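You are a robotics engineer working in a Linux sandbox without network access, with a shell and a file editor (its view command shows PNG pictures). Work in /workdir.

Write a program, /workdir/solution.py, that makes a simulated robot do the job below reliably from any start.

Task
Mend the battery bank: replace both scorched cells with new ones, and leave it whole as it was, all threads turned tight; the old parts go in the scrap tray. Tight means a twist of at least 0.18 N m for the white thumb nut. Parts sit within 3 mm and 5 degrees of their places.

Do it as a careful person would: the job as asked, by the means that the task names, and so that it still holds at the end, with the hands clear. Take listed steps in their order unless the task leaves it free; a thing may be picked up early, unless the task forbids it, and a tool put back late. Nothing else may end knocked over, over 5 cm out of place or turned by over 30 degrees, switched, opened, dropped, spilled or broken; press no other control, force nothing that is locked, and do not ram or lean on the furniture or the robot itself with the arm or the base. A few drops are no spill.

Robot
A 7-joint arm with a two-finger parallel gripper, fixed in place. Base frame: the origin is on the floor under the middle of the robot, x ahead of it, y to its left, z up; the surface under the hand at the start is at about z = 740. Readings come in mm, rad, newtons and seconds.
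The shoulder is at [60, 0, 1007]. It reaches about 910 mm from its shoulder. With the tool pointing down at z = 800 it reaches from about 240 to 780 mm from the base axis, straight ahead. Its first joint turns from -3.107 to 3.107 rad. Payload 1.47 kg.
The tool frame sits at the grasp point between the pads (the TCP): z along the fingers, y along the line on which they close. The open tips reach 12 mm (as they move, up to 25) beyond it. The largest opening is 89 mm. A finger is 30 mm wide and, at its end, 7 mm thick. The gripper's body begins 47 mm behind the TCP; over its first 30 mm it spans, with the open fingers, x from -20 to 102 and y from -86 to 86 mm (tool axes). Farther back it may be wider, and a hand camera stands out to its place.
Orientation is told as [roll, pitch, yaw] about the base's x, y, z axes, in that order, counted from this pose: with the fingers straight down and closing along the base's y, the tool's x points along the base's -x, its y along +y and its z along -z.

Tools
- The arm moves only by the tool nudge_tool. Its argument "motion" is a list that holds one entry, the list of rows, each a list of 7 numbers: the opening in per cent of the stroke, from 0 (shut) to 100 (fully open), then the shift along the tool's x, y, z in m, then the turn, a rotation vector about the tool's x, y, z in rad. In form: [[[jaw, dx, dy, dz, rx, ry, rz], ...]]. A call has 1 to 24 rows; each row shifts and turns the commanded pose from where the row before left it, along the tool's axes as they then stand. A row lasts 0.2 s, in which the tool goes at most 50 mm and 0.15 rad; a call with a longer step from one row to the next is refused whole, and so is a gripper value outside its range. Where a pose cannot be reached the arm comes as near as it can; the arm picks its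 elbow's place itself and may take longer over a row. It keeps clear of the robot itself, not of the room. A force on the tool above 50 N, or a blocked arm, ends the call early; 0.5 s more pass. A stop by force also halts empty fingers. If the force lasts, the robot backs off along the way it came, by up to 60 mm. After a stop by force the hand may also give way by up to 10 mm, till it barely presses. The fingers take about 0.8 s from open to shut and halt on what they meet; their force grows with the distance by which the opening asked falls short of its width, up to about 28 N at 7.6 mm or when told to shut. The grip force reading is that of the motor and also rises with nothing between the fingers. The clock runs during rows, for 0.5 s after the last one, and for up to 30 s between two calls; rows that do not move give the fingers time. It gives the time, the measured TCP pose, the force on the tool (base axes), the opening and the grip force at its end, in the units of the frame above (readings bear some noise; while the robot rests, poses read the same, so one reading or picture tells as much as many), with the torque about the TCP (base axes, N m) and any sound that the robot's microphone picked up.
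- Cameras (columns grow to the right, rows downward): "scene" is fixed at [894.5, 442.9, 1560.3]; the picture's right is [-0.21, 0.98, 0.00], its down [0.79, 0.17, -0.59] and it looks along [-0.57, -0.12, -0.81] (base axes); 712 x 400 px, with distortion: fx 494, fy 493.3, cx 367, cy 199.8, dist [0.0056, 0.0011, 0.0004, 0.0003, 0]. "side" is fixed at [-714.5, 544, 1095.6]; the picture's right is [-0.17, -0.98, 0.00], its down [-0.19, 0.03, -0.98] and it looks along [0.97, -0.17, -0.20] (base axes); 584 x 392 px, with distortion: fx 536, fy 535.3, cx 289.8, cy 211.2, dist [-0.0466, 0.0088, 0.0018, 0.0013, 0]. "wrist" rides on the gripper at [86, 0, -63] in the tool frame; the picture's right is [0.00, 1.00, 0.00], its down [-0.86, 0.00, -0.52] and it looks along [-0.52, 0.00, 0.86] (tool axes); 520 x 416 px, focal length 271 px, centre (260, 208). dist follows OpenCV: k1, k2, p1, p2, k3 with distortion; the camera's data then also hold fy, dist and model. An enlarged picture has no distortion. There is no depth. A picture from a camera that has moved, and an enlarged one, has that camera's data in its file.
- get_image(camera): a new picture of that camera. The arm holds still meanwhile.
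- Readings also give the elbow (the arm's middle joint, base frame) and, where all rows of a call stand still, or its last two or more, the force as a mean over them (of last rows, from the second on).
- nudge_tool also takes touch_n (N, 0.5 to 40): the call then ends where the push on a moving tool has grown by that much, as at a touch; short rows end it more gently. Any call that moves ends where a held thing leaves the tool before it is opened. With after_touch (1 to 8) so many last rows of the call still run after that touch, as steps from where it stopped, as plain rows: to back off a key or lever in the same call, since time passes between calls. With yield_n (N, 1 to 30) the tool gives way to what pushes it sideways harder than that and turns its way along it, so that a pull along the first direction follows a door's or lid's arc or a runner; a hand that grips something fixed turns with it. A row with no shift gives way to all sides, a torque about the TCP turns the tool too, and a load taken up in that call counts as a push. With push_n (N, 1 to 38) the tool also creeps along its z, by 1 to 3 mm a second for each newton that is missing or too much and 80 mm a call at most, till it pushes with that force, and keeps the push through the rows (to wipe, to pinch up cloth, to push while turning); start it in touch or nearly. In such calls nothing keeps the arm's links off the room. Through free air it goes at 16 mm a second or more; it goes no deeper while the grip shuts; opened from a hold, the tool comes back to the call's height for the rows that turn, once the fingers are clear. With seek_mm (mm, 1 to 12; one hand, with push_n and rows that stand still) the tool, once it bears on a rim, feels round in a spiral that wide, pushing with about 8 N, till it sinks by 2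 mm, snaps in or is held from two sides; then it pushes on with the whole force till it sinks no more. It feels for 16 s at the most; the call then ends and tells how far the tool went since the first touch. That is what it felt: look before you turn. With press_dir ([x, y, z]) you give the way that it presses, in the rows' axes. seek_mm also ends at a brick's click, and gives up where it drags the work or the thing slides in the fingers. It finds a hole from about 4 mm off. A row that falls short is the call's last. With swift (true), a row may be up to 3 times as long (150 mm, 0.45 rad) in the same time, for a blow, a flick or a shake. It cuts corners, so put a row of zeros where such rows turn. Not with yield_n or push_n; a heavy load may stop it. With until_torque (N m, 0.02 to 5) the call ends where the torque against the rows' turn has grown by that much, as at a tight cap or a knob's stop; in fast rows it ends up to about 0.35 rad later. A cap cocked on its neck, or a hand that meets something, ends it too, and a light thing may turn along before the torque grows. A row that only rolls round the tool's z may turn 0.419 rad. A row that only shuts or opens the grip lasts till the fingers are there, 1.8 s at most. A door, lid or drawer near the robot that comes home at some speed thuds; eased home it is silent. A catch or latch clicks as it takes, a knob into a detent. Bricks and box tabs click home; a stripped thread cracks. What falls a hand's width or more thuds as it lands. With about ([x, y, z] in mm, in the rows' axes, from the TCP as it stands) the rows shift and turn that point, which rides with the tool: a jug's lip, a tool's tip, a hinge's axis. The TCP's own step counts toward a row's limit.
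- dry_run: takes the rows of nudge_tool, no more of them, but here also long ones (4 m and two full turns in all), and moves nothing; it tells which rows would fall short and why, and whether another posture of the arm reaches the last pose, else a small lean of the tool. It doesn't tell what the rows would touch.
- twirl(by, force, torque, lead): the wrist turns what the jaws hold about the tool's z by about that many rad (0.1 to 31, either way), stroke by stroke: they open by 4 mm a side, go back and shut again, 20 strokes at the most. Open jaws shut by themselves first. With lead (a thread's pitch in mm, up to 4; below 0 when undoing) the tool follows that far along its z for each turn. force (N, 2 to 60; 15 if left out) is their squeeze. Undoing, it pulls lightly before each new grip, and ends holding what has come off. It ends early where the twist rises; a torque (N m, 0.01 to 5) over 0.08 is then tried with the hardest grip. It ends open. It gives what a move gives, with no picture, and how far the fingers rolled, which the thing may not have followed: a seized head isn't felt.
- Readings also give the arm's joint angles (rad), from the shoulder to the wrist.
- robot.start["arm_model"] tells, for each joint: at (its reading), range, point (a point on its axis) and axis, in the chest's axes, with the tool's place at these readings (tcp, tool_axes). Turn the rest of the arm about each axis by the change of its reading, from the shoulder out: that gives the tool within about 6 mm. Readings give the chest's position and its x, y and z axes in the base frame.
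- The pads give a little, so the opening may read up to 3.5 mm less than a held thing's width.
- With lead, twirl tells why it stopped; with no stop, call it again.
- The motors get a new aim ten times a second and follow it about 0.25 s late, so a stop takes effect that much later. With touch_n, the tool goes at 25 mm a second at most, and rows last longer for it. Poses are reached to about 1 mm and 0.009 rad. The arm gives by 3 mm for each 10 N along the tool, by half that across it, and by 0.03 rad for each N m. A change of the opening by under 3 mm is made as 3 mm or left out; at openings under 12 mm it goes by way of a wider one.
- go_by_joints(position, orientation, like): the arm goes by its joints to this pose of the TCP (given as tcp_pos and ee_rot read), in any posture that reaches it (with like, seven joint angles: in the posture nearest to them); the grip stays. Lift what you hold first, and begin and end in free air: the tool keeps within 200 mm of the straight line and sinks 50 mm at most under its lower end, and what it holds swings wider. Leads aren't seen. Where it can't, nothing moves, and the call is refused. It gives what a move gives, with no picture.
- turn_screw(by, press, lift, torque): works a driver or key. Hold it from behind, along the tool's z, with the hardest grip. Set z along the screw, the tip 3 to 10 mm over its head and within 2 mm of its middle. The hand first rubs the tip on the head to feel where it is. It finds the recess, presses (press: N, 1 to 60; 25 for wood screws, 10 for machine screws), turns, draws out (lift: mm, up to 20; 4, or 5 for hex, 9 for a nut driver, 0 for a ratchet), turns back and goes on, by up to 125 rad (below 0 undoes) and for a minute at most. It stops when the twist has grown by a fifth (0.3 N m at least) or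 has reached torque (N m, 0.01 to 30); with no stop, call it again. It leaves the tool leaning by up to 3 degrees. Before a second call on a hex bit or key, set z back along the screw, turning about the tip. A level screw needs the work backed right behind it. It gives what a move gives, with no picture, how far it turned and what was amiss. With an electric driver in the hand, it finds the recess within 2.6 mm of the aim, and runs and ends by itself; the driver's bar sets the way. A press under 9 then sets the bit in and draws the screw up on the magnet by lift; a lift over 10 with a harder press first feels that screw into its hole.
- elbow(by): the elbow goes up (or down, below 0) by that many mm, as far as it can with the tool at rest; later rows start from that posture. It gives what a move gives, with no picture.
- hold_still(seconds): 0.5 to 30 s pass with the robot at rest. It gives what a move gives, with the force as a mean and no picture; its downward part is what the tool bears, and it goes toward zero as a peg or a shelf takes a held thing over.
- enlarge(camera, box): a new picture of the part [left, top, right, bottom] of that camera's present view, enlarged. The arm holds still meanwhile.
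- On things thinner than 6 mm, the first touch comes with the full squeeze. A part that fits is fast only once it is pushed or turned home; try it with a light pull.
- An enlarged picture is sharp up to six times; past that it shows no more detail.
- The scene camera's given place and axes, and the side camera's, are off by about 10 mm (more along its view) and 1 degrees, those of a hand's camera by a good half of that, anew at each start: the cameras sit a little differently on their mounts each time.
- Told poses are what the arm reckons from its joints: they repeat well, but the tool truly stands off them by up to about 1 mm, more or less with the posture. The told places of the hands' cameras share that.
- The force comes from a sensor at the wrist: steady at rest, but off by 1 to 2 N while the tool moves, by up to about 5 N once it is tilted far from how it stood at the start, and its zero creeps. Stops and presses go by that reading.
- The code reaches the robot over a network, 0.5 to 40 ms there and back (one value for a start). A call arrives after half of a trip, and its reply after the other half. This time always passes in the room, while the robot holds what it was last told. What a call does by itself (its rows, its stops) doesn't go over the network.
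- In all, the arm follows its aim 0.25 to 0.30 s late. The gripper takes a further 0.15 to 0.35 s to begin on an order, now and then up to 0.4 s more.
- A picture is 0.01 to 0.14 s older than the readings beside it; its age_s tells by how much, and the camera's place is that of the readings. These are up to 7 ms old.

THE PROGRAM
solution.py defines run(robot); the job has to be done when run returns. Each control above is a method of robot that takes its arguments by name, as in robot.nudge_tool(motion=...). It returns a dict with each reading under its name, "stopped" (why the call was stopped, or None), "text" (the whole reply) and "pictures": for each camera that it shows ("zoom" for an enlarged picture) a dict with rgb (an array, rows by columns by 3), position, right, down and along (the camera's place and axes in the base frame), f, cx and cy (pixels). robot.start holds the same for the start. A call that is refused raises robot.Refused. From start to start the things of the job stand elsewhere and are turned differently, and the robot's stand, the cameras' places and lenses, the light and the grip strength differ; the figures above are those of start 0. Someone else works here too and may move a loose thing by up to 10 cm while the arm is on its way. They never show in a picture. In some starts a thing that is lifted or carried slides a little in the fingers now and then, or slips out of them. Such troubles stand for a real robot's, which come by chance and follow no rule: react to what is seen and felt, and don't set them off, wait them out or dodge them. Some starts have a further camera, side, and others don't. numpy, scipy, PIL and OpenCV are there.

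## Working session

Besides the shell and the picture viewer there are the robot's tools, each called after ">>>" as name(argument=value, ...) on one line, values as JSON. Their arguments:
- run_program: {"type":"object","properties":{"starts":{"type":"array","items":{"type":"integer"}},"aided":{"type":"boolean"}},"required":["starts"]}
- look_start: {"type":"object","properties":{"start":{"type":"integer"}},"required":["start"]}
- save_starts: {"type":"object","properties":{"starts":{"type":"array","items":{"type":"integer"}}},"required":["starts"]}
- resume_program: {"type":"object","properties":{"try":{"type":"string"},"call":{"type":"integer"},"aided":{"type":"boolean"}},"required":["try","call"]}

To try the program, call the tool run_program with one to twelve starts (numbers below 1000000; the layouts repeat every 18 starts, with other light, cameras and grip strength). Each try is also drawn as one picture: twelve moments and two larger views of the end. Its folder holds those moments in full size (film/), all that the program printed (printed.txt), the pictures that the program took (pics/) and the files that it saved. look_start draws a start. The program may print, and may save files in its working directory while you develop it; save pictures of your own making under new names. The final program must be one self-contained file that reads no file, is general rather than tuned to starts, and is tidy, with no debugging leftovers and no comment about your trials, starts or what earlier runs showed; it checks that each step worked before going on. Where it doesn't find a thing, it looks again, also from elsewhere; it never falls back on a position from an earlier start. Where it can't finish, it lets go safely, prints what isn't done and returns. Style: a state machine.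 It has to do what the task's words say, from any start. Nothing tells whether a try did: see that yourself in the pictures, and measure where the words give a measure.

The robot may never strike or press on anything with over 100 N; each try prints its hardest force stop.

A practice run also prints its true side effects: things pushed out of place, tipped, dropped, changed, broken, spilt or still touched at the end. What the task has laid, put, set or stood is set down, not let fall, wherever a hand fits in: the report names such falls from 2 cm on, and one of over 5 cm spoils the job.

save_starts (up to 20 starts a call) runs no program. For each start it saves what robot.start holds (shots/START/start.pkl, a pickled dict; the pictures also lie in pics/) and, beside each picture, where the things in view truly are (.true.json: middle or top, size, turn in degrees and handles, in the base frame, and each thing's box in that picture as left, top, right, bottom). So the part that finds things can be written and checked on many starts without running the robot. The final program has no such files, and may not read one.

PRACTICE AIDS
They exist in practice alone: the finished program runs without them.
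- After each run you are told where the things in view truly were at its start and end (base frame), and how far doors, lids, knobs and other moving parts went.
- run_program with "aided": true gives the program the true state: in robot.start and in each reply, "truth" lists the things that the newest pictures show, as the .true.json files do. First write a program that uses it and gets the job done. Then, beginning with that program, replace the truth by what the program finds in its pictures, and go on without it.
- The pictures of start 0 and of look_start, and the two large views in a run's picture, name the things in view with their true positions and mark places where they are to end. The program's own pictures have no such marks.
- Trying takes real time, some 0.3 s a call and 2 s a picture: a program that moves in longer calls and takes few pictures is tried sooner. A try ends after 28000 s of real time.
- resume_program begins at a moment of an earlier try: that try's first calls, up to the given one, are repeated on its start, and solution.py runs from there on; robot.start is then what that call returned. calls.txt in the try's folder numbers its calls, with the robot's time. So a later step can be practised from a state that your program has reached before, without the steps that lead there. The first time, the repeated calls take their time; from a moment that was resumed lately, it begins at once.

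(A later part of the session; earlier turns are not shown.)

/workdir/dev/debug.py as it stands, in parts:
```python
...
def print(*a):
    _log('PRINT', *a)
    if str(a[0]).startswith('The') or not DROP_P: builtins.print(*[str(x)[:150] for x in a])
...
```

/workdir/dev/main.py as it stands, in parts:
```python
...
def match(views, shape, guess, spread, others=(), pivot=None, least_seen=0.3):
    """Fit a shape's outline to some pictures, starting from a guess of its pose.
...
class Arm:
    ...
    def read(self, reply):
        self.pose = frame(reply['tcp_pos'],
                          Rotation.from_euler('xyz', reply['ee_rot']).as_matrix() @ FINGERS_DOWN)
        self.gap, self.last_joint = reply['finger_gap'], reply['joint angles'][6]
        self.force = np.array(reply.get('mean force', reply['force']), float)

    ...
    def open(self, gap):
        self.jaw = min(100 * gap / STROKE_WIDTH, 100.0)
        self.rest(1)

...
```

```bash
cd /workdir/dev; grep -v "^  #" ../runs/025_start55/log.txt | awk '/lift_lid #/{f=1} f' | cut -c1-170 | grep -v "BELIEF\|TRUE" | head -60; echo ......; tail -30 ../runs/025_start55/log.txt | cut -c1-200
```

```text
lift_lid #218 t307
pick #218 t307 lid
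 FIT#223 is_still_there battery bank q0.87 at[0.6,-0.5,0.0] tilt0.0 d[0.6,-0.5,0.0] ERR[-0.1,0.4,0.1] ttilt 0 dyaw -0.1 m0.00
park #227 t320
set_down #227 t320
PRINT lift_lid: the lid slipped out of the fingers
recover #233 t327
survey #235 t331
 FIT#241 is_still_there battery bank q0.95 at[-0.3,1.0,0.0] tilt0.0 d[-0.3,1.0,0.0] ERR[-0.4,1.4,0.1] ttilt 0 dyaw 0.1 m0.00
 FIT#242 is_still_there scrap tray q0.80 at[-219.8,0.6,0.0] tilt0.0 d[-0.2,-0.1,0.0] ERR[-1.0,1.8,0.1] ttilt 0 m0.00
 FIT#243 is_still_there cell holder q1.00 at[219.3,0.5,0.0] tilt0.0 d[-0.4,-0.1,0.0]  m0.00
 FIT#244 is_still_there thumb nut q0.94 at[-150.9,-103.9,0.0] tilt0.0 d[-0.3,1.2,0.0] ERR[-0.6,1.3,0.6] ttilt 0 m0.10
 FIT#245 is_still_there thumb nut q1.00 at[149.7,-83.2,0.0] tilt0.0 d[-0.3,1.6,0.0] ERR[-0.5,1.8,0.6] ttilt 0 m0.10
 FIT#246 is_still_there new cell q0.59 at[-42.9,85.3,0.0] tilt0.0 d[-0.4,0.0,0.0] ERR[-0.9,1.8,0.6] ttilt 0 m0.10
 FIT#247 is_still_there new cell q0.76 at[146.3,29.8,0.0] tilt0.0 d[-0.3,-0.2,0.0] ERR[-1.2,1.7,0.6] ttilt 0 m0.10
 FIT#251 examine1 lid q0.58 at[50.2,-123.4,0.0] tilt0.0 d[0.0,-0.0,0.0] ERR[49.2,1.8,0.1] ttilt 0 dyaw 0.4 m0.00
 FIT#259 examine3F lid q0.64 at[48.1,-122.7,0.8] tilt5.4 d[-2.1,0.7,0.8] ERR[47.1,1.2,0.9] ttilt 0 dyaw 0.3 m0.00
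 FIT#259 examine3 lid q0.63 at[49.2,-123.2,0.0] tilt0.0 d[-1.0,0.2,0.0] ERR[48.2,2.0,0.1] ttilt 0 dyaw 0.2 m0.00
lift_lid #259 t350
read_cells #259 t350
scrap_cell #262 t353
pick #262 t353 scorched cell
 FIT#266 is_still_there battery bank q0.94 at[0.4,-1.0,0.0] tilt0.0 d[0.4,-1.0,0.0] ERR[-0.0,0.5,0.1] ttilt 0 dyaw -0.1 m0.00
 FIT#276 is_still_there scrap tray q0.93 at[-219.9,0.1,0.0] tilt0.0 d[0.3,-0.9,0.0] ERR[-0.7,0.9,0.1] ttilt 0 m0.00
 FIT#277 refine_held scorched cell q0.56 at[-184.8,-18.7,54.3] tilt0.1 d[-0.0,0.5,-0.1] ERR[-0.3,1.1,-0.1] ttilt 0 m0.10
 FIT#277 refine_held scorched cell q0.56 at[-184.7,-18.7,54.1] tilt0.1 d[0.0,0.5,-0.3] ERR[-0.2,1.2,-0.3] ttilt 0 m0.10
set_down #277 t373
 FIT#283 is_still_there scorched cell q0.67 at[-184.0,-19.7,4.0] tilt0.0 d[-0.1,-0.3,0.0] ERR[-0.2,0.9,0.6] ttilt 0 m0.10
scrap_cell #283 t380
pick #283 t380 scorched cell
 FIT#288 is_still_there battery bank q0.97 at[0.1,0.1,0.0] tilt0.0 d[0.1,0.1,0.0] ERR[0.1,0.6,0.1] ttilt 0 dyaw -0.1 m0.00
 FIT#300 is_still_there scrap tray q0.88 at[-219.4,-0.0,0.0] tilt0.0 d[0.6,-0.0,0.0] ERR[-0.1,0.9,0.1] ttilt 0 m0.00
 FIT#301 refine_held scorched cell q0.42 at[-207.7,-19.0,54.1] tilt0.4 d[0.0,0.5,-0.1] ERR[-0.5,0.8,-0.3] ttilt 0 m0.10
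 FIT#301 refine_held scorched cell q0.41 at[-207.9,-19.1,43.7] tilt0.4 d[-0.1,0.4,-10.5] ERR[-0.5,0.6,-10.7] ttilt 0 m0.10
set_down #301 t402
 FIT#307 is_still_there scorched cell q0.72 at[-207.3,-19.8,4.0] tilt0.0 d[0.0,0.4,0.0] ERR[-0.0,1.6,0.6] ttilt 0 m0.10
scrap_cell #307 t409
fit_cell #307 t409
make_handy #307 t409 new cell
pick #307 t409 new cell
 FIT#312 is_still_there new cell q0.78 at[145.9,29.8,0.0] tilt0.0 d[0.2,-1.2,0.0] ERR[-1.0,0.5,0.6] ttilt 0 m0.10
insert #318 t424
 FIT#325 is_still_there battery bank q0.96 at[-0.4,0.3,0.0] tilt0.0 d[-0.4,0.3,0.0] ERR[-0.3,0.9,0.1] ttilt 0 dyaw -0.1 m0.00
 FIT#326 refine_held new cell q0.38 at[39.3,-0.5,76.7] tilt0.1 d[-0.0,0.1,-0.0] ERR[-0.6,0.3,20.3] ttilt 0 m-0.40
 FIT#326 refine_held new cell q0.39 at[39.3,-0.5,70.8] tilt0.1 d[0.0,0.1,-5.9] ERR[-0.6,0.2,14.4] ttilt 0 m-0.31
 FIT#329 refine_held new cell q0.26 at[39.0,-0.4,45.8] tilt0.1 d[0.0,0.1,0.0] ERR[-0.9,0.4,19.4] ttilt 0 m-0.10
 FIT#329 refine_held new cell q0.28 at[38.9,-0.4,41.4] tilt0.1 d[-0.0,-0.0,-4.3] ERR[-1.0,0.3,15.0] ttilt 0 m-0.15
 FIT#329 refine_held new cell q0.46 at[36.1,-0.4,39.5] tilt6.5 d[-2.8,0.0,-6.2] ERR[-0.1,0.4,12.9] ttilt 0 m-0.27
 FIT#331 refine_held new cell q0.19 at[37.1,-1.6,46.0] tilt1.5 d[-0.0,0.0,-0.0] ERR[-1.9,0.0,19.6] ttilt 4 m-0.35
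 FIT#331 refine_held new cell q0.48 at[37.2,-1.5,26.5] tilt1.5 d[0.1,0.1,-19.5] ERR[-1.9,0.1,0.1] ttilt 4 m0.10
 FIT#335 is_still_there battery bank q0.96 at[0.6,-0.3,0.0] tilt0.0 d[0.6,-0.3,0.0] ERR[0.3,0.6,0.1] ttilt 0 dyaw -0.0 m0.00
 FIT#336 confirm new cell q0.93 at[39.0,0.2,26.3] tilt0.2 d[-0.0,0.2,0.3] ERR[-0.3,0.9,0.9] ttilt 0 m0.10
fit_cell #336 t456
make_handy #336 t456 new cell
pick #336 t456 new cell
 FIT#340 is_still_there new cell q0.81 at[-43.4,85.2,0.0] tilt0.0 d[0.3,-0.8,0.0] ERR[-0.7,1.0,0.6] ttilt 0 m0.10
insert #344 t469
INJECT drop new cell from [-43.0,85.0,26.0] row 0 of 2
PRINT fit_cell: a move was stopped: the held thing left the tool
recover #346 t472
......
  #563 t714 n16 touch_n=4.0 p[278.2,-110.4,30.4] q7 2.33 F[0.1,-0.3,-0.5] Mz0.01 gap32.5  
  #564 t716 n1  p[278.2,-110.4,30.4] q7 2.33 F[-0.1,-0.3,-0.5] Mz0.01 gap18.0  
  #565 t718 n7 touch_n=6.0 p[277.7,-109.9,55.2] q7 2.27 F[0.1,0.0,-0.8] Mz-0.01 gap18.0  
 FIT#566 refine_held new cell q0.57 at[316.2,-105.9,33.5] tilt90.0 d[0.1,0.1,-0.1] ERR[-0.1,0.6,-0.5] ttilt 90 m0.10
 FIT#566 refine_held new cell q0.58 at[316.2,-105.9,32.5] tilt90.0 d[0.1,0.1,-1.1] ERR[-0.1,0.6,-1.5] ttilt 90 m0.10
park #566 t718
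set_down #566 t718
  #567 t719 n2  p[277.9,-110.0,80.6] q7 2.20 F[0.1,-0.2,-0.9] Mz0.01 gap18.0  
  #568 t724 n23  p[308.0,-65.1,80.7] q7 -1.01 F[0.0,-0.1,-0.7] Mz0.01 gap18.0  
  #569 t725 n1  p[308.2,-64.8,66.8] q7 -0.98 F[0.1,0.1,-1.0] Mz-0.01 gap18.0  
  #570 t727 n9 touch_n=3.0 p[307.7,-64.8,37.8] q7 -0.93 F[-0.3,0.0,-0.1] Mz0.00 gap18.0 TOUCH 
  #571 t729 n1  p[308.4,-65.3,38.0] q7 -0.93 F[0.1,-0.1,-0.3] Mz-0.01 gap32.0  
  #572 t731 n8  p[226.3,-65.5,120.0] q7 -0.99 F[-0.1,-0.2,-0.3] Mz0.01 gap32.0  
pick #572 t731 new cell
  #573 t732 n1  p[226.3,-65.0,120.5] q7 -0.99 F[0.2,-0.1,-0.4] Mz-0.01 gap32.0  
  #574 t734 n6  p[329.1,-64.4,120.3] q7 -1.92 F[0.0,-0.4,0.0] Mz0.00 gap32.0  
  #575 t736 n1  p[329.9,-65.4,120.3] q7 -1.92 F[0.0,-0.4,-0.3] Mz0.00 gap32.0  
 FIT#576 is_still_there new cell q0.86 at[329.9,-64.5,0.0] tilt0.0 d[0.5,0.3,0.0] ERR[-0.1,0.9,0.6] ttilt 0 m0.10
  #577 t736 n1  p[330.7,-64.7,120.5] q7 -1.92 F[0.1,-0.3,-0.1] Mz0.01 gap32.0  
  #578 t741 n18 touch_n=4.0 p[330.3,-64.5,49.6] q7 -1.87 F[0.0,-0.4,-0.1] Mz0.00 gap32.0  
  #579 t742 n1  p[330.3,-64.5,49.6] q7 -1.87 F[0.0,-0.4,0.1] Mz0.00 gap18.0  
  #580 t744 n7 touch_n=6.0 p[330.1,-64.4,74.7] q7 -1.89 F[-0.1,-0.7,-0.8] Mz0.00 gap18.0  
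insert #580 t744
  #581 t745 n2  p[329.9,-64.6,100.1] q7 -1.90 F[-0.1,-0.5,-0.6] Mz-0.01 gap18.0  
  #582 t749 n17  p[-18.8,-70.9,99.9] q7 -1.29 F[0.3,-0.6,-0.1] Mz0.00 gap0.0 the held thing left the tool 
PRINT fit_cell: a move was stopped: stopped in row 17: the held thing left the tool; the commanded pose is now the measured one
  #583 t750 n1  p[-19.3,-70.8,100.3] q7 -1.29 F[0.1,-0.4,-0.1] Mz0.00 gap14.0  
  #584 t753 n12 touch_n=8.0 p[-19.0,-70.5,145.3] q7 -1.37 F[0.0,-0.4,-0.1] Mz-0.01 gap14.0  
PRINT The job is not finished: new cells not in the bank (1), lid not on (1), nuts not tightened (2).
real 587.2789218425751 sim 752.9
```

```bash
cd /workdir/dev; grep -n "PRINT\|INJECT" ../runs/025_start5{5,6,7}/log.txt | cut -c1-190
```

```text
../runs/025_start55/log.txt:253:PRINT lift_lid: the lid slipped out of the fingers
../runs/025_start55/log.txt:401:INJECT drop new cell from [-43.0,85.0,26.0] row 0 of 2
../runs/025_start55/log.txt:404:PRINT fit_cell: a move was stopped: the held thing left the tool
../runs/025_start55/log.txt:478:INJECT drop new cell from [66.0,58.0,88.0] row 14 of 15
../runs/025_start55/log.txt:481:PRINT fit_cell: a move was stopped: the held thing left the tool
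../runs/025_start55/log.txt:551:PRINT fit_cell: a move was stopped: stopped in row 1: the held thing left the tool; the commanded pose is now the measured one
../runs/025_start55/log.txt:614:INJECT drop new cell from [275.0,-108.0,34.0] row 0 of 2
../runs/025_start55/log.txt:617:PRINT fit_cell: a move was stopped: the held thing left the tool
../runs/025_start55/log.txt:701:INJECT drop new cell from [330.0,-105.0,26.0] row 1 of 2
../runs/025_start55/log.txt:704:PRINT fit_cell: a move was stopped: the held thing left the tool
../runs/025_start55/log.txt:785:PRINT fit_cell: a move was stopped: stopped in row 17: the held thing left the tool; the commanded pose is now the measured one
../runs/025_start55/log.txt:788:PRINT The job is not finished: new cells not in the bank (1), lid not on (1), nuts not tightened (2).
../runs/025_start56/log.txt:317:INJECT drop scorched cell from [-208.0,-72.0,56.0] row 1 of 3
../runs/025_start56/log.txt:320:PRINT scrap_cell: a move was stopped: the held thing left the tool
../runs/025_start56/log.txt:551:INJECT drop new cell from [37.0,89.0,98.0] row 4 of 5
../runs/025_start56/log.txt:554:PRINT fit_cell: a move was stopped: the held thing left the tool
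../runs/025_start56/log.txt:614:INJECT drop new cell from [-39.0,-72.0,98.0] row 3 of 4
../runs/025_start56/log.txt:617:PRINT fit_cell: a move was stopped: the held thing left the tool
../runs/025_start56/log.txt:682:PRINT fit_cell: a move was stopped: stopped in row 10: the held thing left the tool; the commanded pose is now the measured one
../runs/025_start56/log.txt:751:PRINT fit_cell: the new cell slipped out of the fingers
../runs/025_start56/log.txt:846:PRINT fit_cell: a move was stopped: stopped in row 13: the held thing left the tool; the commanded pose is now the measured one
../runs/025_start56/log.txt:931:INJECT drop new cell from [273.0,-107.0,58.0] row 4 of 17
../runs/025_start56/log.txt:934:PRINT fit_cell: a move was stopped: the held thing left the tool
../runs/025_start56/log.txt:937:PRINT The job is not finished: new cells not in the bank (1), lid not on (1), nuts not tightened (2).
../runs/025_start57/log.txt:151:INJECT drop thumb nut from [-97.0,-0.0,140.0] row 2 of 4
../runs/025_start57/log.txt:154:PRINT undo_nut: a move was stopped: the held thing left the tool
../runs/025_start57/log.txt:399:INJECT drop new cell from [162.0,125.0,-0.0] row 0 of 7
../runs/025_start57/log.txt:402:PRINT fit_cell: the new cell sticks
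../runs/025_start57/log.txt:408:INJECT drop new cell from [162.0,125.0,50.0] row 8 of 11
../runs/025_start57/log.txt:503:INJECT drop new cell from [240.0,-88.0,58.0] row 8 of 20
../runs/025_start57/log.txt:506:PRINT fit_cell: a move was stopped: the held thing left the tool
../runs/025_start57/log.txt:579:PRINT fit_cell: a move was stopped: stopped in row 17: the held thing left the tool; the commanded pose is now the measured one
../runs/025_start57/log.txt:652:PRINT fit_cell: a move was stopped: stopped in row 8: the held thing left the tool; the commanded pose is now the measured one
../runs/025_start57/log.txt:831:PRINT fit_nut: the thumb nut does not sit in its place
../runs/025_start57/log.txt:910:PRINT fit_nut: the fingers missed the thumb nut
../runs/025_start57/log.txt:913:PRINT The job is not finished: nuts not tightened (2).
```

```bash
cd /workdir/runs; f(){ echo "--- $1 $2"; sed -n "$(($2-9)),$2p" 025_start$1/log.txt | cut -c1-150; }; f 55 253; f 55 551; f 56 682; f 56 751; f 56 846; f 57 579; f 57 652
```

```text
--- 55 253
  #227 t320 n7 touch_n=6.0 p[0.1,-0.0,155.1] q7 -1.60 F[0.1,-0.6,-0.9] Mz-0.02 gap14.0  
park #227 t320
set_down #227 t320
  #228 t321 n1  p[0.2,-0.5,176.7] q7 -1.60 F[-0.2,-0.6,-1.1] Mz-0.01 gap14.0  
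  #229 t322 n4  p[0.0,-71.1,174.7] q7 -1.66 F[-0.2,-0.5,-1.0] Mz0.00 gap14.0  
  #230 t324 n5  p[-0.8,-72.2,84.9] q7 -1.62 F[0.0,-0.6,-0.9] Mz0.00 gap14.0  
  #231 t325 n3  p[-0.1,-124.8,84.4] q7 -1.65 F[-0.1,-0.7,-1.1] Mz0.00 gap14.0  
  #232 t326 n1  p[-0.2,-124.7,64.4] q7 -1.63 F[0.1,-0.7,-1.0] Mz-0.01 gap14.0  
  #233 t327 n9 touch_n=3.0 p[0.2,-123.6,50.2] q7 -1.62 F[-0.2,-0.5,0.8] Mz0.00 gap0.0 the held thing left the tool 
PRINT lift_lid: the lid slipped out of the fingers
--- 55 551
  #431 t564 n15 touch_n=4.0 p[218.7,-118.5,31.2] q7 1.52 F[0.0,-0.2,-0.3] Mz0.01 gap32.0  
  #432 t565 n1  p[218.7,-118.3,31.2] q7 1.52 F[0.0,-0.1,-0.1] Mz0.01 gap18.5  
  #433 t567 n7 touch_n=6.0 p[218.4,-117.9,55.7] q7 1.49 F[-0.2,-0.1,-0.7] Mz0.01 gap18.5  
 FIT#434 refine_held new cell q0.56 at[258.1,-118.0,33.2] tilt90.0 d[-0.2,-0.1,-0.1] ERR[0.4,0.9,-0.7] ttilt 90 m0.10
 FIT#434 refine_held new cell q0.57 at[258.1,-118.0,32.7] tilt89.9 d[-0.2,-0.1,-0.5] ERR[0.4,0.9,-1.1] ttilt 90 m0.10
park #434 t567
set_down #434 t567
  #435 t568 n2  p[219.2,-118.2,99.0] q7 1.47 F[-0.1,-0.3,0.0] Mz0.01 gap17.5  
  #436 t569 n24  p[219.1,-117.8,99.1] q7 1.44 F[-0.1,-0.3,-0.1] Mz0.01 gap0.0 the held thing left the tool 
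PRINT fit_cell: a move was stopped: stopped in row 1: the held thing left the tool; the commanded pose is now the measured one
--- 56 682
  #485 t616 n13 touch_n=4.0 p[-28.4,-84.9,23.6] q7 0.36 F[0.4,0.7,0.2] Mz-0.01 gap78.1  
  #486 t618 n1  p[-28.5,-85.4,23.9] q7 0.37 F[1.2,1.5,2.7] Mz0.01 gap64.6  
  #487 t620 n7 touch_n=6.0 p[-28.8,-85.8,48.1] q7 0.39 F[-0.1,0.2,-0.6] Mz-0.01 gap64.6  
 FIT#488 refine_held new cell q0.84 at[3.1,-88.3,32.9] tilt90.0 d[0.0,-0.1,-0.1] ERR[-0.3,-0.9,0.0] ttilt 90 m0.10
 FIT#488 refine_held new cell q0.83 at[3.1,-88.3,32.7] tilt90.0 d[0.0,-0.2,-0.2] ERR[-0.3,-1.0,-0.1] ttilt 90 m0.10
park #488 t620
set_down #488 t620
  #489 t624 n2  p[-28.8,-85.8,74.0] q7 0.42 F[0.3,0.2,-0.4] Mz-0.01 gap64.6  
  #490 t627 n10  p[161.9,-128.7,74.3] q7 -0.17 F[0.2,0.1,-0.2] Mz0.00 gap17.3 the held thing left the tool 
PRINT fit_cell: a move was stopped: stopped in row 10: the held thing left the tool; the commanded pose is now the measured one
--- 56 751
pick #516 t649 new cell
  #517 t652 n1  p[170.8,-31.0,311.2] q7 -0.02 F[0.3,0.3,0.1] Mz-0.02 gap32.3  
  #518 t655 n14  p[146.4,-95.9,110.3] q7 0.73 F[0.8,-0.6,0.4] Mz0.01 gap32.3  
  #519 t656 n2  p[146.7,-96.5,72.8] q7 0.63 F[0.4,-0.4,-0.2] Mz0.00 gap32.3  
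 FIT#520 is_still_there new cell q0.73 at[125.6,-95.6,8.8] tilt90.0 d[-1.9,0.7,0.0] ERR[-1.2,0.5,-0.0] ttilt 90 m0.10
  #521 t657 n1  p[145.3,-95.5,74.2] q7 0.62 F[0.5,-0.1,0.2] Mz0.01 gap32.3  
  #522 t660 n13 touch_n=4.0 p[119.6,-95.5,32.0] q7 0.55 F[0.5,-0.2,-0.1] Mz0.02 gap32.3  
  #523 t662 n1  p[119.7,-95.5,32.1] q7 0.55 F[0.7,-0.6,0.5] Mz0.04 gap17.9  
  #524 t663 n7 touch_n=6.0 p[119.6,-95.5,52.9] q7 0.61 F[0.7,0.0,-0.3] Mz0.05 gap0.0 the held thing left the tool 
PRINT fit_cell: the new cell slipped out of the fingers
--- 56 846
  #574 t722 n1  p[190.1,-126.0,30.8] q7 2.47 F[-0.5,-0.3,0.1] Mz0.05 gap17.9  
  #575 t724 n7 touch_n=6.0 p[190.1,-126.2,55.6] q7 2.44 F[-0.3,-0.2,-0.7] Mz0.01 gap17.9  
 FIT#576 refine_held new cell q0.30 at[229.7,-126.9,33.5] tilt90.1 d[0.0,-0.2,-0.1] ERR[0.9,-0.1,-0.3] ttilt 90 m0.10
 FIT#576 refine_held new cell q0.35 at[229.5,-126.9,31.8] tilt90.0 d[-0.1,-0.2,-1.8] ERR[0.8,-0.2,-2.0] ttilt 90 m0.10
 FIT#576 refine_held new cell q0.40 at[224.4,-126.6,42.5] tilt69.4 d[-5.3,0.1,8.9] ERR[-2.4,0.1,20.1] ttilt 90 m0.10
park #576 t724
set_down #576 t724
  #577 t726 n2  p[190.5,-126.2,80.3] q7 2.40 F[-0.4,-0.1,-0.5] Mz0.01 gap17.9  
  #578 t729 n13  p[249.8,-95.9,81.2] q7 -0.05 F[-0.3,-0.7,-0.1] Mz-0.07 gap0.0 the held thing left the tool 
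PRINT fit_cell: a move was stopped: stopped in row 13: the held thing left the tool; the commanded pose is now the measured one
--- 57 579
  #438 t588 n15 touch_n=4.0 p[315.1,-144.3,30.9] q7 -2.12 F[-0.8,-0.3,0.3] Mz0.00 gap32.0  
  #439 t589 n1  p[315.1,-144.2,31.0] q7 -2.12 F[-0.7,-0.4,0.5] Mz0.00 gap18.0  
  #440 t591 n7 touch_n=6.0 p[314.8,-144.3,56.0] q7 -2.06 F[-0.7,0.1,-0.2] Mz-0.05 gap18.0  
 FIT#441 refine_held new cell q0.47 at[313.7,-104.9,33.6] tilt90.0 d[-0.1,0.1,-0.2] ERR[-0.3,1.4,-0.9] ttilt 90 m0.10
 FIT#441 refine_held new cell q0.50 at[313.7,-105.0,32.2] tilt90.0 d[-0.1,0.0,-1.5] ERR[-0.3,1.3,-2.3] ttilt 90 m0.10
park #441 t591
set_down #441 t591
  #442 t592 n2  p[314.8,-145.0,80.6] q7 -2.00 F[-0.9,0.4,-0.1] Mz-0.07 gap18.0  
  #443 t596 n17  p[250.3,-116.1,81.3] q7 -2.73 F[-0.9,-0.4,0.1] Mz0.05 gap0.0 the held thing left the tool 
PRINT fit_cell: a move was stopped: stopped in row 17: the held thing left the tool; the commanded pose is now the measured one
--- 57 652
  #483 t638 n12 touch_n=4.0 p[277.2,-36.6,29.9] q7 -2.08 F[-0.9,-0.2,0.1] Mz0.00 gap31.7  
  #484 t639 n1  p[277.4,-36.8,29.4] q7 -2.08 F[-0.9,-0.3,0.2] Mz0.01 gap18.4  
  #485 t641 n7 touch_n=6.0 p[276.6,-37.7,54.2] q7 -2.08 F[-0.9,-0.3,-0.7] Mz0.01 gap18.4  
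 FIT#486 refine_held new cell q0.62 at[244.3,-33.8,33.5] tilt90.0 d[-0.1,0.1,-0.1] ERR[1.7,-0.2,-1.0] ttilt 90 m0.10
 FIT#486 refine_held new cell q0.64 at[244.4,-33.8,33.1] tilt90.2 d[0.0,0.1,-0.4] ERR[1.8,-0.3,-1.5] ttilt 90 m0.10
park #486 t641
set_down #486 t641
  #487 t642 n2  p[276.6,-37.4,79.7] q7 -2.07 F[-0.7,0.1,-0.7] Mz0.00 gap18.4  
  #488 t644 n12  p[252.9,-82.4,80.7] q7 -1.24 F[-0.9,-0.1,0.3] Mz-0.01 gap0.0 the held thing left the tool 
PRINT fit_cell: a move was stopped: stopped in row 8: the held thing left the tool; the commanded pose is now the measured one
```

```bash
cd /workdir/runs; sed -n 805,915p 025_start57/log.txt | cut -c1-170 | grep -v "BELIEF\|is_still_there [bsc]"
```

```text
  #591 t764 n2  p[-134.5,-119.1,109.7] q7 -0.45 F[-0.7,0.0,-0.2] Mz-0.03 gap39.6  
  #592 t767 n12  p[-134.3,-103.8,109.4] q7 -1.79 F[-0.2,0.4,0.0] Mz-0.02 gap39.6  
  #593 t768 n2  p[-134.3,-104.6,73.7] q7 -1.81 F[-0.7,0.0,-0.1] Mz-0.02 gap39.6  
 FIT#594 is_still_there thumb nut q1.00 at[-134.0,-104.6,0.0] tilt0.0 d[0.5,-0.2,0.0] ERR[1.3,0.7,-0.0] ttilt 0 m0.10
  #595 t768 n1  p[-134.3,-104.9,72.6] q7 -1.81 F[-0.6,0.0,0.0] Mz-0.02 gap39.6  
  #596 t771 n12 touch_n=4.0 p[-134.3,-105.1,27.3] q7 -1.84 F[-0.7,-0.1,-0.2] Mz-0.02 gap39.6  
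  #597 t773 n1  p[-134.3,-105.1,27.3] q7 -1.84 F[-0.8,0.0,-0.3] Mz-0.02 gap25.6  
  #598 t774 n7 touch_n=6.0 p[-134.1,-105.1,52.7] q7 -1.82 F[-0.8,0.2,-0.5] Mz-0.03 gap25.6  
insert #598 t774
  #599 t776 n2  p[-134.2,-105.2,76.9] q7 -1.81 F[-0.6,0.1,-0.6] Mz-0.03 gap25.6  
  #600 t777 n3  p[-99.1,-72.1,76.8] q7 -1.84 F[-0.9,0.2,-0.5] Mz-0.02 gap25.6  
  #601 t778 n3  p[-98.8,-71.7,138.4] q7 -1.81 F[-0.5,-0.1,-0.5] Mz-0.02 gap25.6  
  #602 t779 n4  p[-98.3,0.1,167.1] q7 -1.67 F[-0.5,-0.5,-0.3] Mz-0.01 gap25.6  
  #603 t780 n1  p[-98.2,-0.0,167.0] q7 -1.67 F[-0.6,0.0,-0.2] Mz-0.02 gap25.6  
 FIT#605 refine_held thumb nut q0.72 at[-97.5,-0.3,139.7] tilt0.3 d[0.1,0.1,0.0] ERR[1.2,0.5,-0.3] ttilt 1 m0.10
 FIT#605 refine_held thumb nut q0.71 at[-97.6,-0.3,139.8] tilt0.3 d[0.0,0.1,0.1] ERR[1.1,0.5,-0.2] ttilt 1 m0.10
  #606 t781 n2  p[-98.0,0.4,149.2] q7 -1.68 F[-0.5,0.1,-0.2] Mz-0.02 gap25.6  
  #607 t782 n1  p[-98.5,0.0,149.4] q7 -1.68 F[-0.5,0.0,-0.4] Mz-0.02 gap25.6  
  #608 t783 n7 touch_n=3.0 p[-97.8,-0.5,134.5] q7 -1.69 F[-1.8,-1.6,-0.8] Mz0.00 gap25.6 TOUCH 
 FIT#609 refine_held thumb nut q0.76 at[-97.0,-0.2,107.4] tilt0.3 d[0.2,0.2,0.1] ERR[0.7,0.6,-0.6] ttilt 0 m0.10
 FIT#609 refine_held thumb nut q0.75 at[-97.2,-0.2,107.7] tilt0.3 d[0.0,0.2,0.4] ERR[0.5,0.6,-0.3] ttilt 0 m0.10
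  #610 t785 n1  p[-99.0,0.2,135.7] q7 -1.69 F[-1.0,-0.1,-0.1] Mz-0.01 gap39.2  
  #611 t786 n4  p[-98.5,-0.3,180.8] q7 -1.64 F[-0.7,0.1,0.1] Mz-0.01 gap39.2  
 FIT#613 confirm thumb nut q0.04 at[-98.4,-0.0,97.8] tilt0.0 d[-0.4,-0.0,-7.2] ERR[-15.0,-5.3,-7.2] ttilt 90 m0.10
PRINT fit_nut: the thumb nut does not sit in its place
recover #613 t786
survey #613 t786
  #614 t790 n13  p[-110.1,-31.0,312.3] q7 -0.33 F[-0.4,0.3,0.0] Mz-0.04 gap39.2  
  #615 t790 n1  p[-110.3,-30.7,311.9] q7 -0.34 F[-0.7,0.2,-0.1] Mz-0.03 gap39.2  
  #616 t792 n1  p[-110.4,-30.7,312.0] q7 -0.34 F[-0.6,0.2,-0.1] Mz-0.04 gap88.6  
 FIT#621 is_still_there thumb nut q1.00 at[151.2,-83.6,-0.0] tilt0.0 d[0.2,-0.3,0.0] ERR[1.0,0.6,-0.0] ttilt 0 m0.10
  #624 t795 n9  p[170.1,-30.4,312.3] q7 -0.82 F[-0.8,0.2,-0.2] Mz-0.03 gap88.6  
  #625 t797 n1  p[170.2,-30.5,311.7] q7 -0.81 F[-0.6,0.2,-0.2] Mz-0.03 gap88.6  
 FIT#627 examine1 thumb nut q0.86 at[151.7,-78.8,20.0] tilt0.0 d[-0.0,0.7,0.0] ERR[1.5,5.4,20.0] ttilt 0 m0.10
 FIT#627 examine1 thumb nut q0.92 at[151.4,-80.8,12.0] tilt0.0 d[0.1,0.7,0.0] ERR[1.2,3.4,12.0] ttilt 0 m0.10
 FIT#627 examine1 thumb nut q0.95 at[151.1,-82.8,4.0] tilt0.0 d[0.1,0.6,0.0] ERR[0.9,1.4,4.0] ttilt 0 m0.10
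 FIT#627 examine1 thumb nut q0.60 at[151.6,-79.6,35.0] tilt180.0 d[-0.0,0.7,0.0] ERR[1.4,4.6,20.0] ttilt 0 m-0.40
 FIT#627 examine1 thumb nut q0.63 at[151.3,-81.7,27.0] tilt180.0 d[0.1,0.7,0.0] ERR[1.1,2.5,12.0] ttilt 0 m-0.40
 FIT#627 examine1 thumb nut q0.57 at[150.7,-84.9,15.0] tilt180.0 d[0.0,0.4,0.0] ERR[0.5,-0.7,-0.0] ttilt 0 m-0.40
 FIT#627 examine1 thumb nut q0.32 at[159.6,-89.7,32.4] tilt90.0 d[0.2,-1.5,0.0] ERR[4.8,0.5,24.9] ttilt 0 m-0.40
 FIT#627 examine1 thumb nut q0.33 at[150.6,-91.4,32.4] tilt90.0 d[-0.6,-3.8,0.0] ERR[1.2,0.3,24.9] ttilt 0 m-0.40
 FIT#627 examine1 thumb nut q0.29 at[159.9,-90.0,24.4] tilt90.0 d[-0.3,-0.1,0.0] ERR[4.4,-0.5,16.9] ttilt 0 m-0.40
 FIT#627 examine1 thumb nut q0.32 at[151.2,-93.8,24.4] tilt90.0 d[-0.3,-0.3,0.0] ERR[1.2,-2.1,16.9] ttilt 0 m-0.40
 FIT#627 examine1 thumb nut q0.30 at[147.9,-74.0,32.4] tilt90.0 d[0.6,-0.0,0.0] ERR[2.3,4.3,24.9] ttilt 0 m-0.40
 FIT#627 examine1 thumb nut q0.30 at[147.7,-76.3,24.4] tilt90.0 d[0.5,-0.0,0.0] ERR[2.1,2.0,16.9] ttilt 0 m-0.40
 FIT#627 examine1 thumb nut q0.33 at[142.9,-91.0,24.4] tilt90.0 d[-0.2,-0.3,0.0] ERR[-2.4,-1.1,16.9] ttilt 0 m-0.40
 FIT#627 examine1 thumb nut q0.32 at[143.8,-89.3,32.4] tilt90.0 d[0.4,-0.8,0.0] ERR[-1.6,0.7,24.9] ttilt 0 m-0.40
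 FIT#627 examine1 thumb nut q0.29 at[151.9,-72.2,32.4] tilt90.0 d[0.2,-0.8,0.0] ERR[1.4,4.5,24.9] ttilt 0 m-0.40
 FIT#627 examine1 thumb nut q0.27 at[155.7,-81.1,24.4] tilt90.0 d[-1.2,-0.5,0.0] ERR[-1.9,2.2,16.9] ttilt 0 m-0.40
 FIT#627 examine1 thumb nut q0.28 at[151.4,-73.3,24.4] tilt90.0 d[-0.1,0.2,0.0] ERR[1.3,3.4,16.9] ttilt 0 m-0.40
 FIT#627 examine1 thumb nut q0.28 at[156.6,-78.6,32.4] tilt90.0 d[-1.0,0.1,0.0] ERR[-1.0,4.6,24.9] ttilt 0 m-0.40
 FIT#627 examine1 thumb nut q0.27 at[156.3,-73.9,32.4] tilt90.0 d[-0.3,-0.5,0.0] ERR[1.4,4.5,24.9] ttilt 0 m-0.40
 FIT#627 examine1 thumb nut q0.28 at[155.7,-76.2,24.4] tilt90.0 d[-0.2,-0.4,0.0] ERR[0.7,2.3,16.9] ttilt 0 m-0.40
 FIT#627 examine1 thumb nut q0.27 at[139.6,-82.6,24.4] tilt90.0 d[2.3,-0.5,0.0] ERR[-3.1,2.4,16.9] ttilt 0 m-0.40
  #628 t801 n5  p[50.6,-123.8,311.1] q7 -0.70 F[-0.5,0.5,-0.2] Mz-0.06 gap88.6  
  #629 t802 n1  p[51.3,-123.3,311.8] q7 -0.70 F[-0.7,0.1,0.0] Mz-0.03 gap88.6  
  #631 t804 n6  p[251.4,-123.8,312.0] q7 -1.01 F[-0.7,0.5,0.2] Mz-0.05 gap88.6  
  #632 t804 n1  p[251.5,-124.3,311.9] q7 -1.00 F[-1.0,0.2,-0.1] Mz-0.03 gap88.6  
  #634 t806 n4  p[171.4,-31.3,311.7] q7 -0.80 F[-0.4,0.1,-0.1] Mz-0.03 gap88.6  
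  #635 t808 n1  p[170.5,-30.5,311.8] q7 -0.80 F[-0.6,0.0,-0.1] Mz-0.02 gap88.6  
 FIT#635 examine3F thumb nut q0.99 at[150.7,-83.9,0.7] tilt1.8 d[-0.3,-1.1,-3.3] ERR[0.6,0.5,0.7] ttilt 0 m0.10
 FIT#635 examine3F thumb nut q0.99 at[152.1,-83.8,1.6] tilt5.4 d[0.6,-3.0,-10.4] ERR[1.2,0.6,1.6] ttilt 0 m0.10
 FIT#635 examine3F thumb nut q0.69 at[149.4,-83.8,8.1] tilt12.7 d[-2.2,-4.9,-11.9] ERR[0.9,0.6,8.0] ttilt 0 m0.10
 FIT#635 examine3 thumb nut q0.91 at[150.9,-83.3,4.0] tilt0.0 d[-0.2,-0.5,0.0] ERR[0.7,0.9,4.0] ttilt 0 m0.10
 FIT#635 examine3 thumb nut q0.46 at[151.1,-82.9,12.0] tilt0.0 d[-0.3,-2.1,0.0] ERR[0.9,1.3,12.0] ttilt 0 m0.10
 FIT#635 examine3 thumb nut q0.35 at[151.8,-79.1,20.0] tilt0.0 d[0.1,-0.3,0.0] ERR[1.6,5.1,20.0] ttilt 0 m0.10
  #636 t810 n6  p[30.6,79.5,310.6] q7 -0.39 F[-0.8,0.3,-0.2] Mz-0.04 gap88.6  
  #637 t811 n1  p[30.1,79.6,311.7] q7 -0.39 F[-1.1,0.2,-0.2] Mz-0.04 gap88.6  
  #639 t813 n7  p[30.6,-131.4,310.5] q7 -0.62 F[-0.9,-0.2,-0.1] Mz-0.02 gap88.6  
  #640 t814 n1  p[30.1,-131.1,311.0] q7 -0.62 F[-0.6,0.0,-0.1] Mz-0.03 gap88.6  
   TRUE   white thumb nut [-84.0,4.0,113.0] tilt 90 yaw -75
   TRUE   white thumb nut [150.0,-84.0,8.0] tilt 0 yaw 9
   TRUE   scorched cell [-184.0,-22.0,37.0] tilt 0 yaw 7
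   TRUE   scorched cell [-207.0,-22.0,37.0] tilt 0 yaw 7
   TRUE   scrap tray [-220.0,-2.0,16.0] tilt 0 yaw 0
   TRUE   cell holder [220.0,-1.0,11.0] tilt 0 yaw 0
fit_nut #642 t814
make_handy #642 t814 thumb nut
pick #642 t814 thumb nut
  #643 t816 n1  p[29.8,-130.6,311.4] q7 -0.61 F[-0.7,-0.2,-0.1] Mz0.00 gap40.0  
  #644 t819 n13  p[151.0,-82.5,111.1] q7 -2.15 F[-0.6,0.5,-0.4] Mz-0.03 gap40.0  
  #645 t819 n1  p[150.9,-82.6,85.7] q7 -2.15 F[-0.3,0.2,0.4] Mz-0.02 gap40.0  
 FIT#646 is_still_there thumb nut q0.56 at[144.5,-84.7,12.0] tilt0.0 d[-6.6,-1.8,0.0] ERR[-5.7,-0.5,12.0] ttilt 0 m0.10
  #647 t820 n1  p[150.9,-82.8,84.9] q7 -2.15 F[-0.7,0.2,0.0] Mz-0.02 gap40.0  
  #648 t821 n1  p[151.2,-83.2,109.7] q7 -2.15 F[-0.4,0.2,-0.6] Mz-0.01 gap40.0  
  #649 t822 n1  p[144.6,-84.8,109.9] q7 -2.14 F[-0.4,0.2,0.0] Mz-0.02 gap40.0  
  #650 t822 n1  p[144.2,-84.7,84.9] q7 -2.15 F[-0.6,0.1,0.0] Mz-0.01 gap40.0  
 FIT#651 is_still_there thumb nut q0.60 at[142.3,-84.4,12.0] tilt0.0 d[-2.2,0.4,0.0] ERR[-7.9,-0.2,12.0] ttilt 0 m0.10
  #652 t823 n1  p[142.5,-84.2,85.0] q7 -2.15 F[-0.3,0.1,0.1] Mz-0.02 gap40.0  
  #653 t826 n12 touch_n=4.0 p[142.5,-84.2,40.5] q7 -2.16 F[-0.7,0.4,-0.1] Mz-0.01 gap40.0  
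  #654 t828 n1  p[142.5,-84.2,40.4] q7 -2.18 F[-0.7,-0.1,-0.3] Mz-0.01 gap0.0  
PRINT fit_nut: the fingers missed the thumb nut
  #655 t829 n1  p[142.5,-84.2,40.6] q7 -2.18 F[-0.7,0.1,0.1] Mz-0.01 gap14.0  
  #656 t832 n12 touch_n=8.0 p[141.9,-84.7,86.2] q7 -2.15 F[-1.0,0.2,-0.3] Mz-0.01 gap14.0  
PRINT The job is not finished: nuts not tightened (2).
real 635.5349533557892 sim 831.9
```

```bash
cd /workdir/runs; grep "FIT#60[49]\|FIT#612" 025_start57/log.txt | cut -c1-150; python3 - <<'E'
import glob,re,numpy as np
H=[]
for f in sorted(glob.glob('02[1-5]_*/log.txt')):
    L=open(f).read().split('\n')
    for i,l in enumerate(L):
        m=re.match(r'\s+#(\d+).*touch_n=3.0 p\[(.*?)\].*F\[(.*?)\].*gap2[456]\.\d (TOUCH)?',l)
        if m and abs(abs(eval(m[2])[0])-98)<5 and abs(eval(m[2])[1])<5:
            k=re.search(r'at\[(.*?)\].*ERR\[(.*?)\]',L[i+1])
            if k:
                at,err=eval(k[1]),eval(k[2]); nxt=re.search(r'(touch_n=8|seek_mm|gap39|gap40)',' '.join(L[i+2:i+6]))
                H.append((round(at[2],1),round(at[2]-err[2],1),eval(m[2])[2],m[3],nxt and nxt[1],f[:11]))
for h in sorted(H)[::3]+sorted(H)[-14:]: print(h)
print(len(H))
E
```

```text
 FIT#604 is_still_there battery bank q0.76 at[-0.3,0.4,0.0] tilt0.0 d[-0.3,0.4,0.0] ERR[-0.3,1.0,-0.5] ttilt 0 dyaw 0.1 m0.00
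 FIT#609 refine_held thumb nut q0.76 at[-97.0,-0.2,107.4] tilt0.3 d[0.2,0.2,0.1] ERR[0.7,0.6,-0.6] ttilt 0 m0.10
 FIT#609 refine_held thumb nut q0.75 at[-97.2,-0.2,107.7] tilt0.3 d[0.0,0.2,0.4] ERR[0.5,0.6,-0.3] ttilt 0 m0.10
 FIT#612 is_still_there battery bank q0.78 at[-0.3,-0.1,0.0] tilt0.0 d[-0.3,-0.1,0.0] ERR[-0.6,0.9,-0.5] ttilt 0 dyaw 0.1 m0.00
(104.5, 104.4, 132.1, '2.6,0.3,0.4', 'gap39', '022_start19')
(104.6, 104.6, 133.1, '-0.3,0.2,0.2', 'gap39', '025_start53')
(104.7, 104.8, 132.9, '0.6,0.2,1.2', 'gap39', '024_start51')
(104.7, 105.0, 132.3, '0.4,-0.1,-0.2', 'gap39', '023_start43')
(104.8, 104.1, 133.5, '-0.4,0.0,-0.2', 'gap40', '025_start54')
(104.8, 104.5, 132.9, '0.5,-1.2,-0.3', 'gap39', '022_start25')
(104.8, 104.7, 132.7, '2.5,-0.3,0.5', 'gap39', '022_start20')
(104.9, 103.8, 132.8, '0.2,0.0,0.3', 'gap39', '023_start42')
(104.9, 104.0, 133.0, '0.4,0.1,0.7', 'gap39', '021_start8/')
(104.9, 104.6, 133.6, '-0.3,0.1,0.3', 'gap39', '025_start53')
(105.0, 104.3, 133.3, '0.4,-0.1,0.4', 'gap39', '022_start32')
(105.1, 104.4, 133.4, '0.2,-0.5,1.6', 'gap39', '022_start19')
(105.1, 105.0, 133.5, '-0.2,0.2,0.4', 'gap40', '022_start31')
(108.2, 109.3, 135.1, '-2.7,-0.6,-0.7', 'seek_mm', '022_start21')
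(109.0, 109.6, 136.8, '-0.2,0.4,0.0', 'seek_mm', '024_start45')
(109.5, 109.4, 138.0, '1.5,0.2,0.1', 'seek_mm', '022_start22')
(105.1, 104.5, 132.7, '0.3,0.6,0.5', 'gap39', '021_start11')
(105.1, 104.5, 133.5, '0.2,0.2,1.8', 'gap39', '023_start39')
(105.1, 105.0, 133.5, '-0.2,0.2,0.4', 'gap40', '022_start31')
(107.4, 108.0, 134.5, '-1.8,-1.6,-0.8', 'gap39', '025_start57')
(107.8, 109.0, 134.9, '0.3,-1.9,-1.5', 'seek_mm', '023_start43')
(108.2, 109.3, 135.1, '-2.7,-0.6,-0.7', 'seek_mm', '022_start21')
(108.5, 108.3, 136.5, '-1.5,0.1,0.1', 'seek_mm', '022_start21')
(108.8, 109.5, 136.3, '-1.3,-1.2,0.1', 'seek_mm', '024_start48')
(109.0, 109.6, 136.8, '-0.2,0.4,0.0', 'seek_mm', '024_start45')
(109.0, 109.7, 136.5, '0.4,0.4,1.0', 'seek_mm', '023_start40')
(109.3, 108.9, 137.4, '-0.5,-0.4,0.4', 'seek_mm', '022_start27')
(109.5, 109.4, 138.0, '1.5,0.2,0.1', 'seek_mm', '022_start22')
(109.7, 110.7, 137.5, '0.2,-0.2,0.6', 'seek_mm', '022_start23')
(110.0, 110.7, 137.4, '0.8,0.2,1.7', 'seek_mm', '023_start40')
48
```

```bash
cd /workdir/runs; python3 - <<'E'
import glob,re,numpy as np
for f in sorted(glob.glob('02[1-5]_*/log.txt')):
    L=open(f).read().split('\n'); out=[]; cur=None
    for i,l in enumerate(L):
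        m=re.match(r'pick #\d+ t\d+ (.*)',l)
        if m: cur=[{'lid':'L','thumb nut':'N','new cell':'C','scorched cell':'S'}[m[1]]]; out.append(cur)
        if l.startswith('undo_nut'): cur=['u']; out.append(cur)
        if cur is None: continue
        if 'is_still_there' in l and 'cell q' in l and 'tilt90' in l and len(cur)==1 and 'ttilt 90' in l: cur[0]=cur[0][0]+'_'
        if l.startswith('INJECT drop'): cur.append('i')
        if l.startswith('PRINT') and ('left the tool' in l or 'slipped' in l) and 'i' not in cur: cur.append('!')
        m=re.search(r'refine_held.*d\[(.*?)\] ERR\[(.*?)\]',l)
        if m and 'refine_held' not in L[i-1] and abs(eval(m[2])[2])>3 and not any(c.startswith('~') for c in cur): cur.append('~%d'%eval(m[2])[2])
    print(f[:11],' '.join(''.join(c) for c in out))
E
```

```text
021_start1/ u u u L S S C C
021_start10 u u u L S S C C L
021_start11 u u u L S S C C L N N S S S S
021_start12 u u u L S S C C
021_start14 u u u L S S S S S S
021_start16 u u u L S S C C C C C
021_start4/ u u u L S S C C C C
021_start5/ u u u L S S C C C C
021_start6/ u u u L S S C C C C C
021_start7/ u u u L S S C C C C
021_start8/ u u u L S S C C C L N N S S S
021_start9/ u u u u L S S C C L
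022_start19 u u u L S S C C~9 L N N
022_start20 u u u L S S C C L N N
022_start21 u u u L S S C C C L N N
022_start22 u u u L S S C C L N N
022_start23 u u u L S S C C C C L N N
022_start25 u u u L S S C~11 C L N N
022_start27 u u u L S S C C L N N S S S
022_start28 u u u L S S C C L N N
022_start31 u u u L S S C C L N N
022_start32 u u u L! L S S C C C C L N N
022_start33 u u u L S S C C! C_ C_ C_
022_start35 u u u L S S C C C L N N
023_start36 u u u Li S Si S C C Ci~8 C L L L L
023_start37 ui u u L S Sii C C L N N S
023_start38 u u u Li S Si S_ S_ S_ S_ S_ S
023_start39 u u u L S S C Ci C_i Ci C_ C C L N N
023_start40 ui u u L Si S Ci C_ C_ C C L N N N S
023_start41 u u u Li S S C C C Ci C L L L L L L
023_start42 u ui u L Si S Ci C C L N N
023_start43 u u u L S S C~9 C L L N N N
024_start44 u u u Li Si Si S~-4i S C C C L L N N_
024_start45 ui ui u L S S~3 Ci C C! C_ C_i C_ C_ C L N N N N N N
024_start46 ui u u L S Si S Ci C_i C_ C_ C C L N N N
024_start47 u u u L S Si S_ S_ S_ S_ S_ C Ci
024_start48 u ui u L S S Ci Ci C_ C_i C_ C~4 C L N N
024_start49 u ui u L S S Ci Ci
024_start50 
024_start51 u u u Li S Si S_i Ci C C L L N N_
025_start50 u u u L S Si S Ci C Ci C_i C L N N
025_start52 
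025_start53 ui u u L S S Ci Ci C_ C_ C_ Ci C_ C C C L N N N
025_start54 u u u L S Si S Ci C_ C_ Ci C_ C_ C Ci C_ C_ C L N N
025_start55 u u u L! S S C~20 Ci Ci C_! C_i C_ Ci C_ C!
025_start56 u u u L S Si Ci Ci C_! C_! C_ C_! C_ C_i
025_start57 ui u u L S S C~12 Cii C_ C_i C_! C_! C_ C L N N N
025_start58 
```

```bash
cd /workdir/runs; python3 - <<'E'
import glob,re,numpy as np
H={'lid':[],'new cell':[]}
for f in sorted(glob.glob('02[1-5]_*/log.txt')):
    L=open(f).read().split('\n'); ins=False
    for i,l in enumerate(L):
        if l.startswith('insert'): ins=True
        elif re.match('[a-z]',l): ins=False
        if ins and re.match(r'\s+#\d+.*(touch_n=[38].0|seek)',l):
            ks=[]
            for x in L[i+1:i+4]:
                k=re.search(r'refine_held (.*) q(\S+) at\[(.*?)\].*ERR\[(.*?)\]',x)
                if not k: break
                ks.append(k)
            if ks and ks[0][1] in H:
                k=ks[0]
                if float(ks[1][2])>max(float(k[2])+.1,.3): k=ks[1]
                z0=91 if k[1]=='lid' else 26
                H[k[1]].append((round(eval(k[3])[2]-z0,1),round(eval(k[3])[2]-eval(k[4])[2]-z0,1)))
for k,v in H.items(): print(k,sorted(v))
E
```

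```text
lid [(-0.5, -0.1), (-0.4, 0.0), (-0.3, 0.0), (-0.3, 0.0), (-0.3, 0.1), (-0.3, 0.2), (-0.3, 0.5), (-0.2, -0.5), (-0.2, -0.2), (-0.2, 0.2), (-0.2, 0.5), (-0.2, 0.5), (-0.1, -0.4), (-0.1, -0.1), (-0.1, 0.0), (-0.1, 0.3), (-0.1, 0.4), (0.0, -0.7), (0.0, -0.5), (0.0, -0.1), (0.1, -1.0), (0.1, 0.1), (0.1, 0.2), (0.2, -0.2), (0.2, 0.0), (0.3, -0.4), (0.5, -0.6), (18.6, 18.5)]
new cell [(-0.2, -0.2), (-0.2, 0.4), (-0.2, 0.5), (-0.1, -0.2), (-0.1, 0.0), (-0.1, 0.4), (-0.1, 0.6), (-0.1, 0.7), (0.0, -0.4), (0.0, 0.0), (0.0, 0.1), (0.0, 0.1), (0.0, 0.3), (0.0, 0.5), (0.0, 0.7), (0.0, 1.0), (0.0, 1.1), (0.1, -1.0), (0.1, -0.7), (0.1, -0.5), (0.1, -0.5), (0.1, -0.3), (0.1, -0.2), (0.1, 0.0), (0.1, 0.3), (0.1, 0.5), (0.1, 0.5), (0.1, 0.6), (0.1, 0.7), (0.1, 0.8), (0.1, 1.0), (0.2, -0.2), (0.2, 0.0), (0.2, 0.4), (0.2, 0.4), (0.2, 0.5), (0.2, 0.5), (0.2, 0.6), (0.2, 0.7), (0.2, 0.8), (0.2, 1.0), (0.3, -0.5), (0.3, -0.1), (0.3, 0.4), (0.3, 0.4), (0.3, 0.5), (0.3, 0.6), (0.3, 0.8), (0.3, 0.8), (0.4, -0.5), (0.4, 0.0), (0.4, 0.4), (0.4, 0.7), (0.4, 1.1), (0.5, -1.1), (0.5, -0.1), (0.5, 0.0), (0.5, 0.3), (0.5, 0.4), (0.5, 0.5), (0.5, 0.5), (0.5, 0.7), (0.6, 0.5), (0.6, 0.7), (0.6, 0.9), (0.6, 1.0), (0.8, 0.4), (1.4, 0.5), (2.4, 2.1), (8.8, 8.5), (18.5, 18.4), (18.6, 18.4), (18.8, 18.7), (19.0, 18.7), (19.1, 18.8), (19.1, 19.0), (19.2, 20.0), (19.4, 19.3), (19.5, 19.5), (19.8, 0.4), (19.8, 19.0), (20.4, 19.4), (20.4, 19.4), (23.7, 19.5)]
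```

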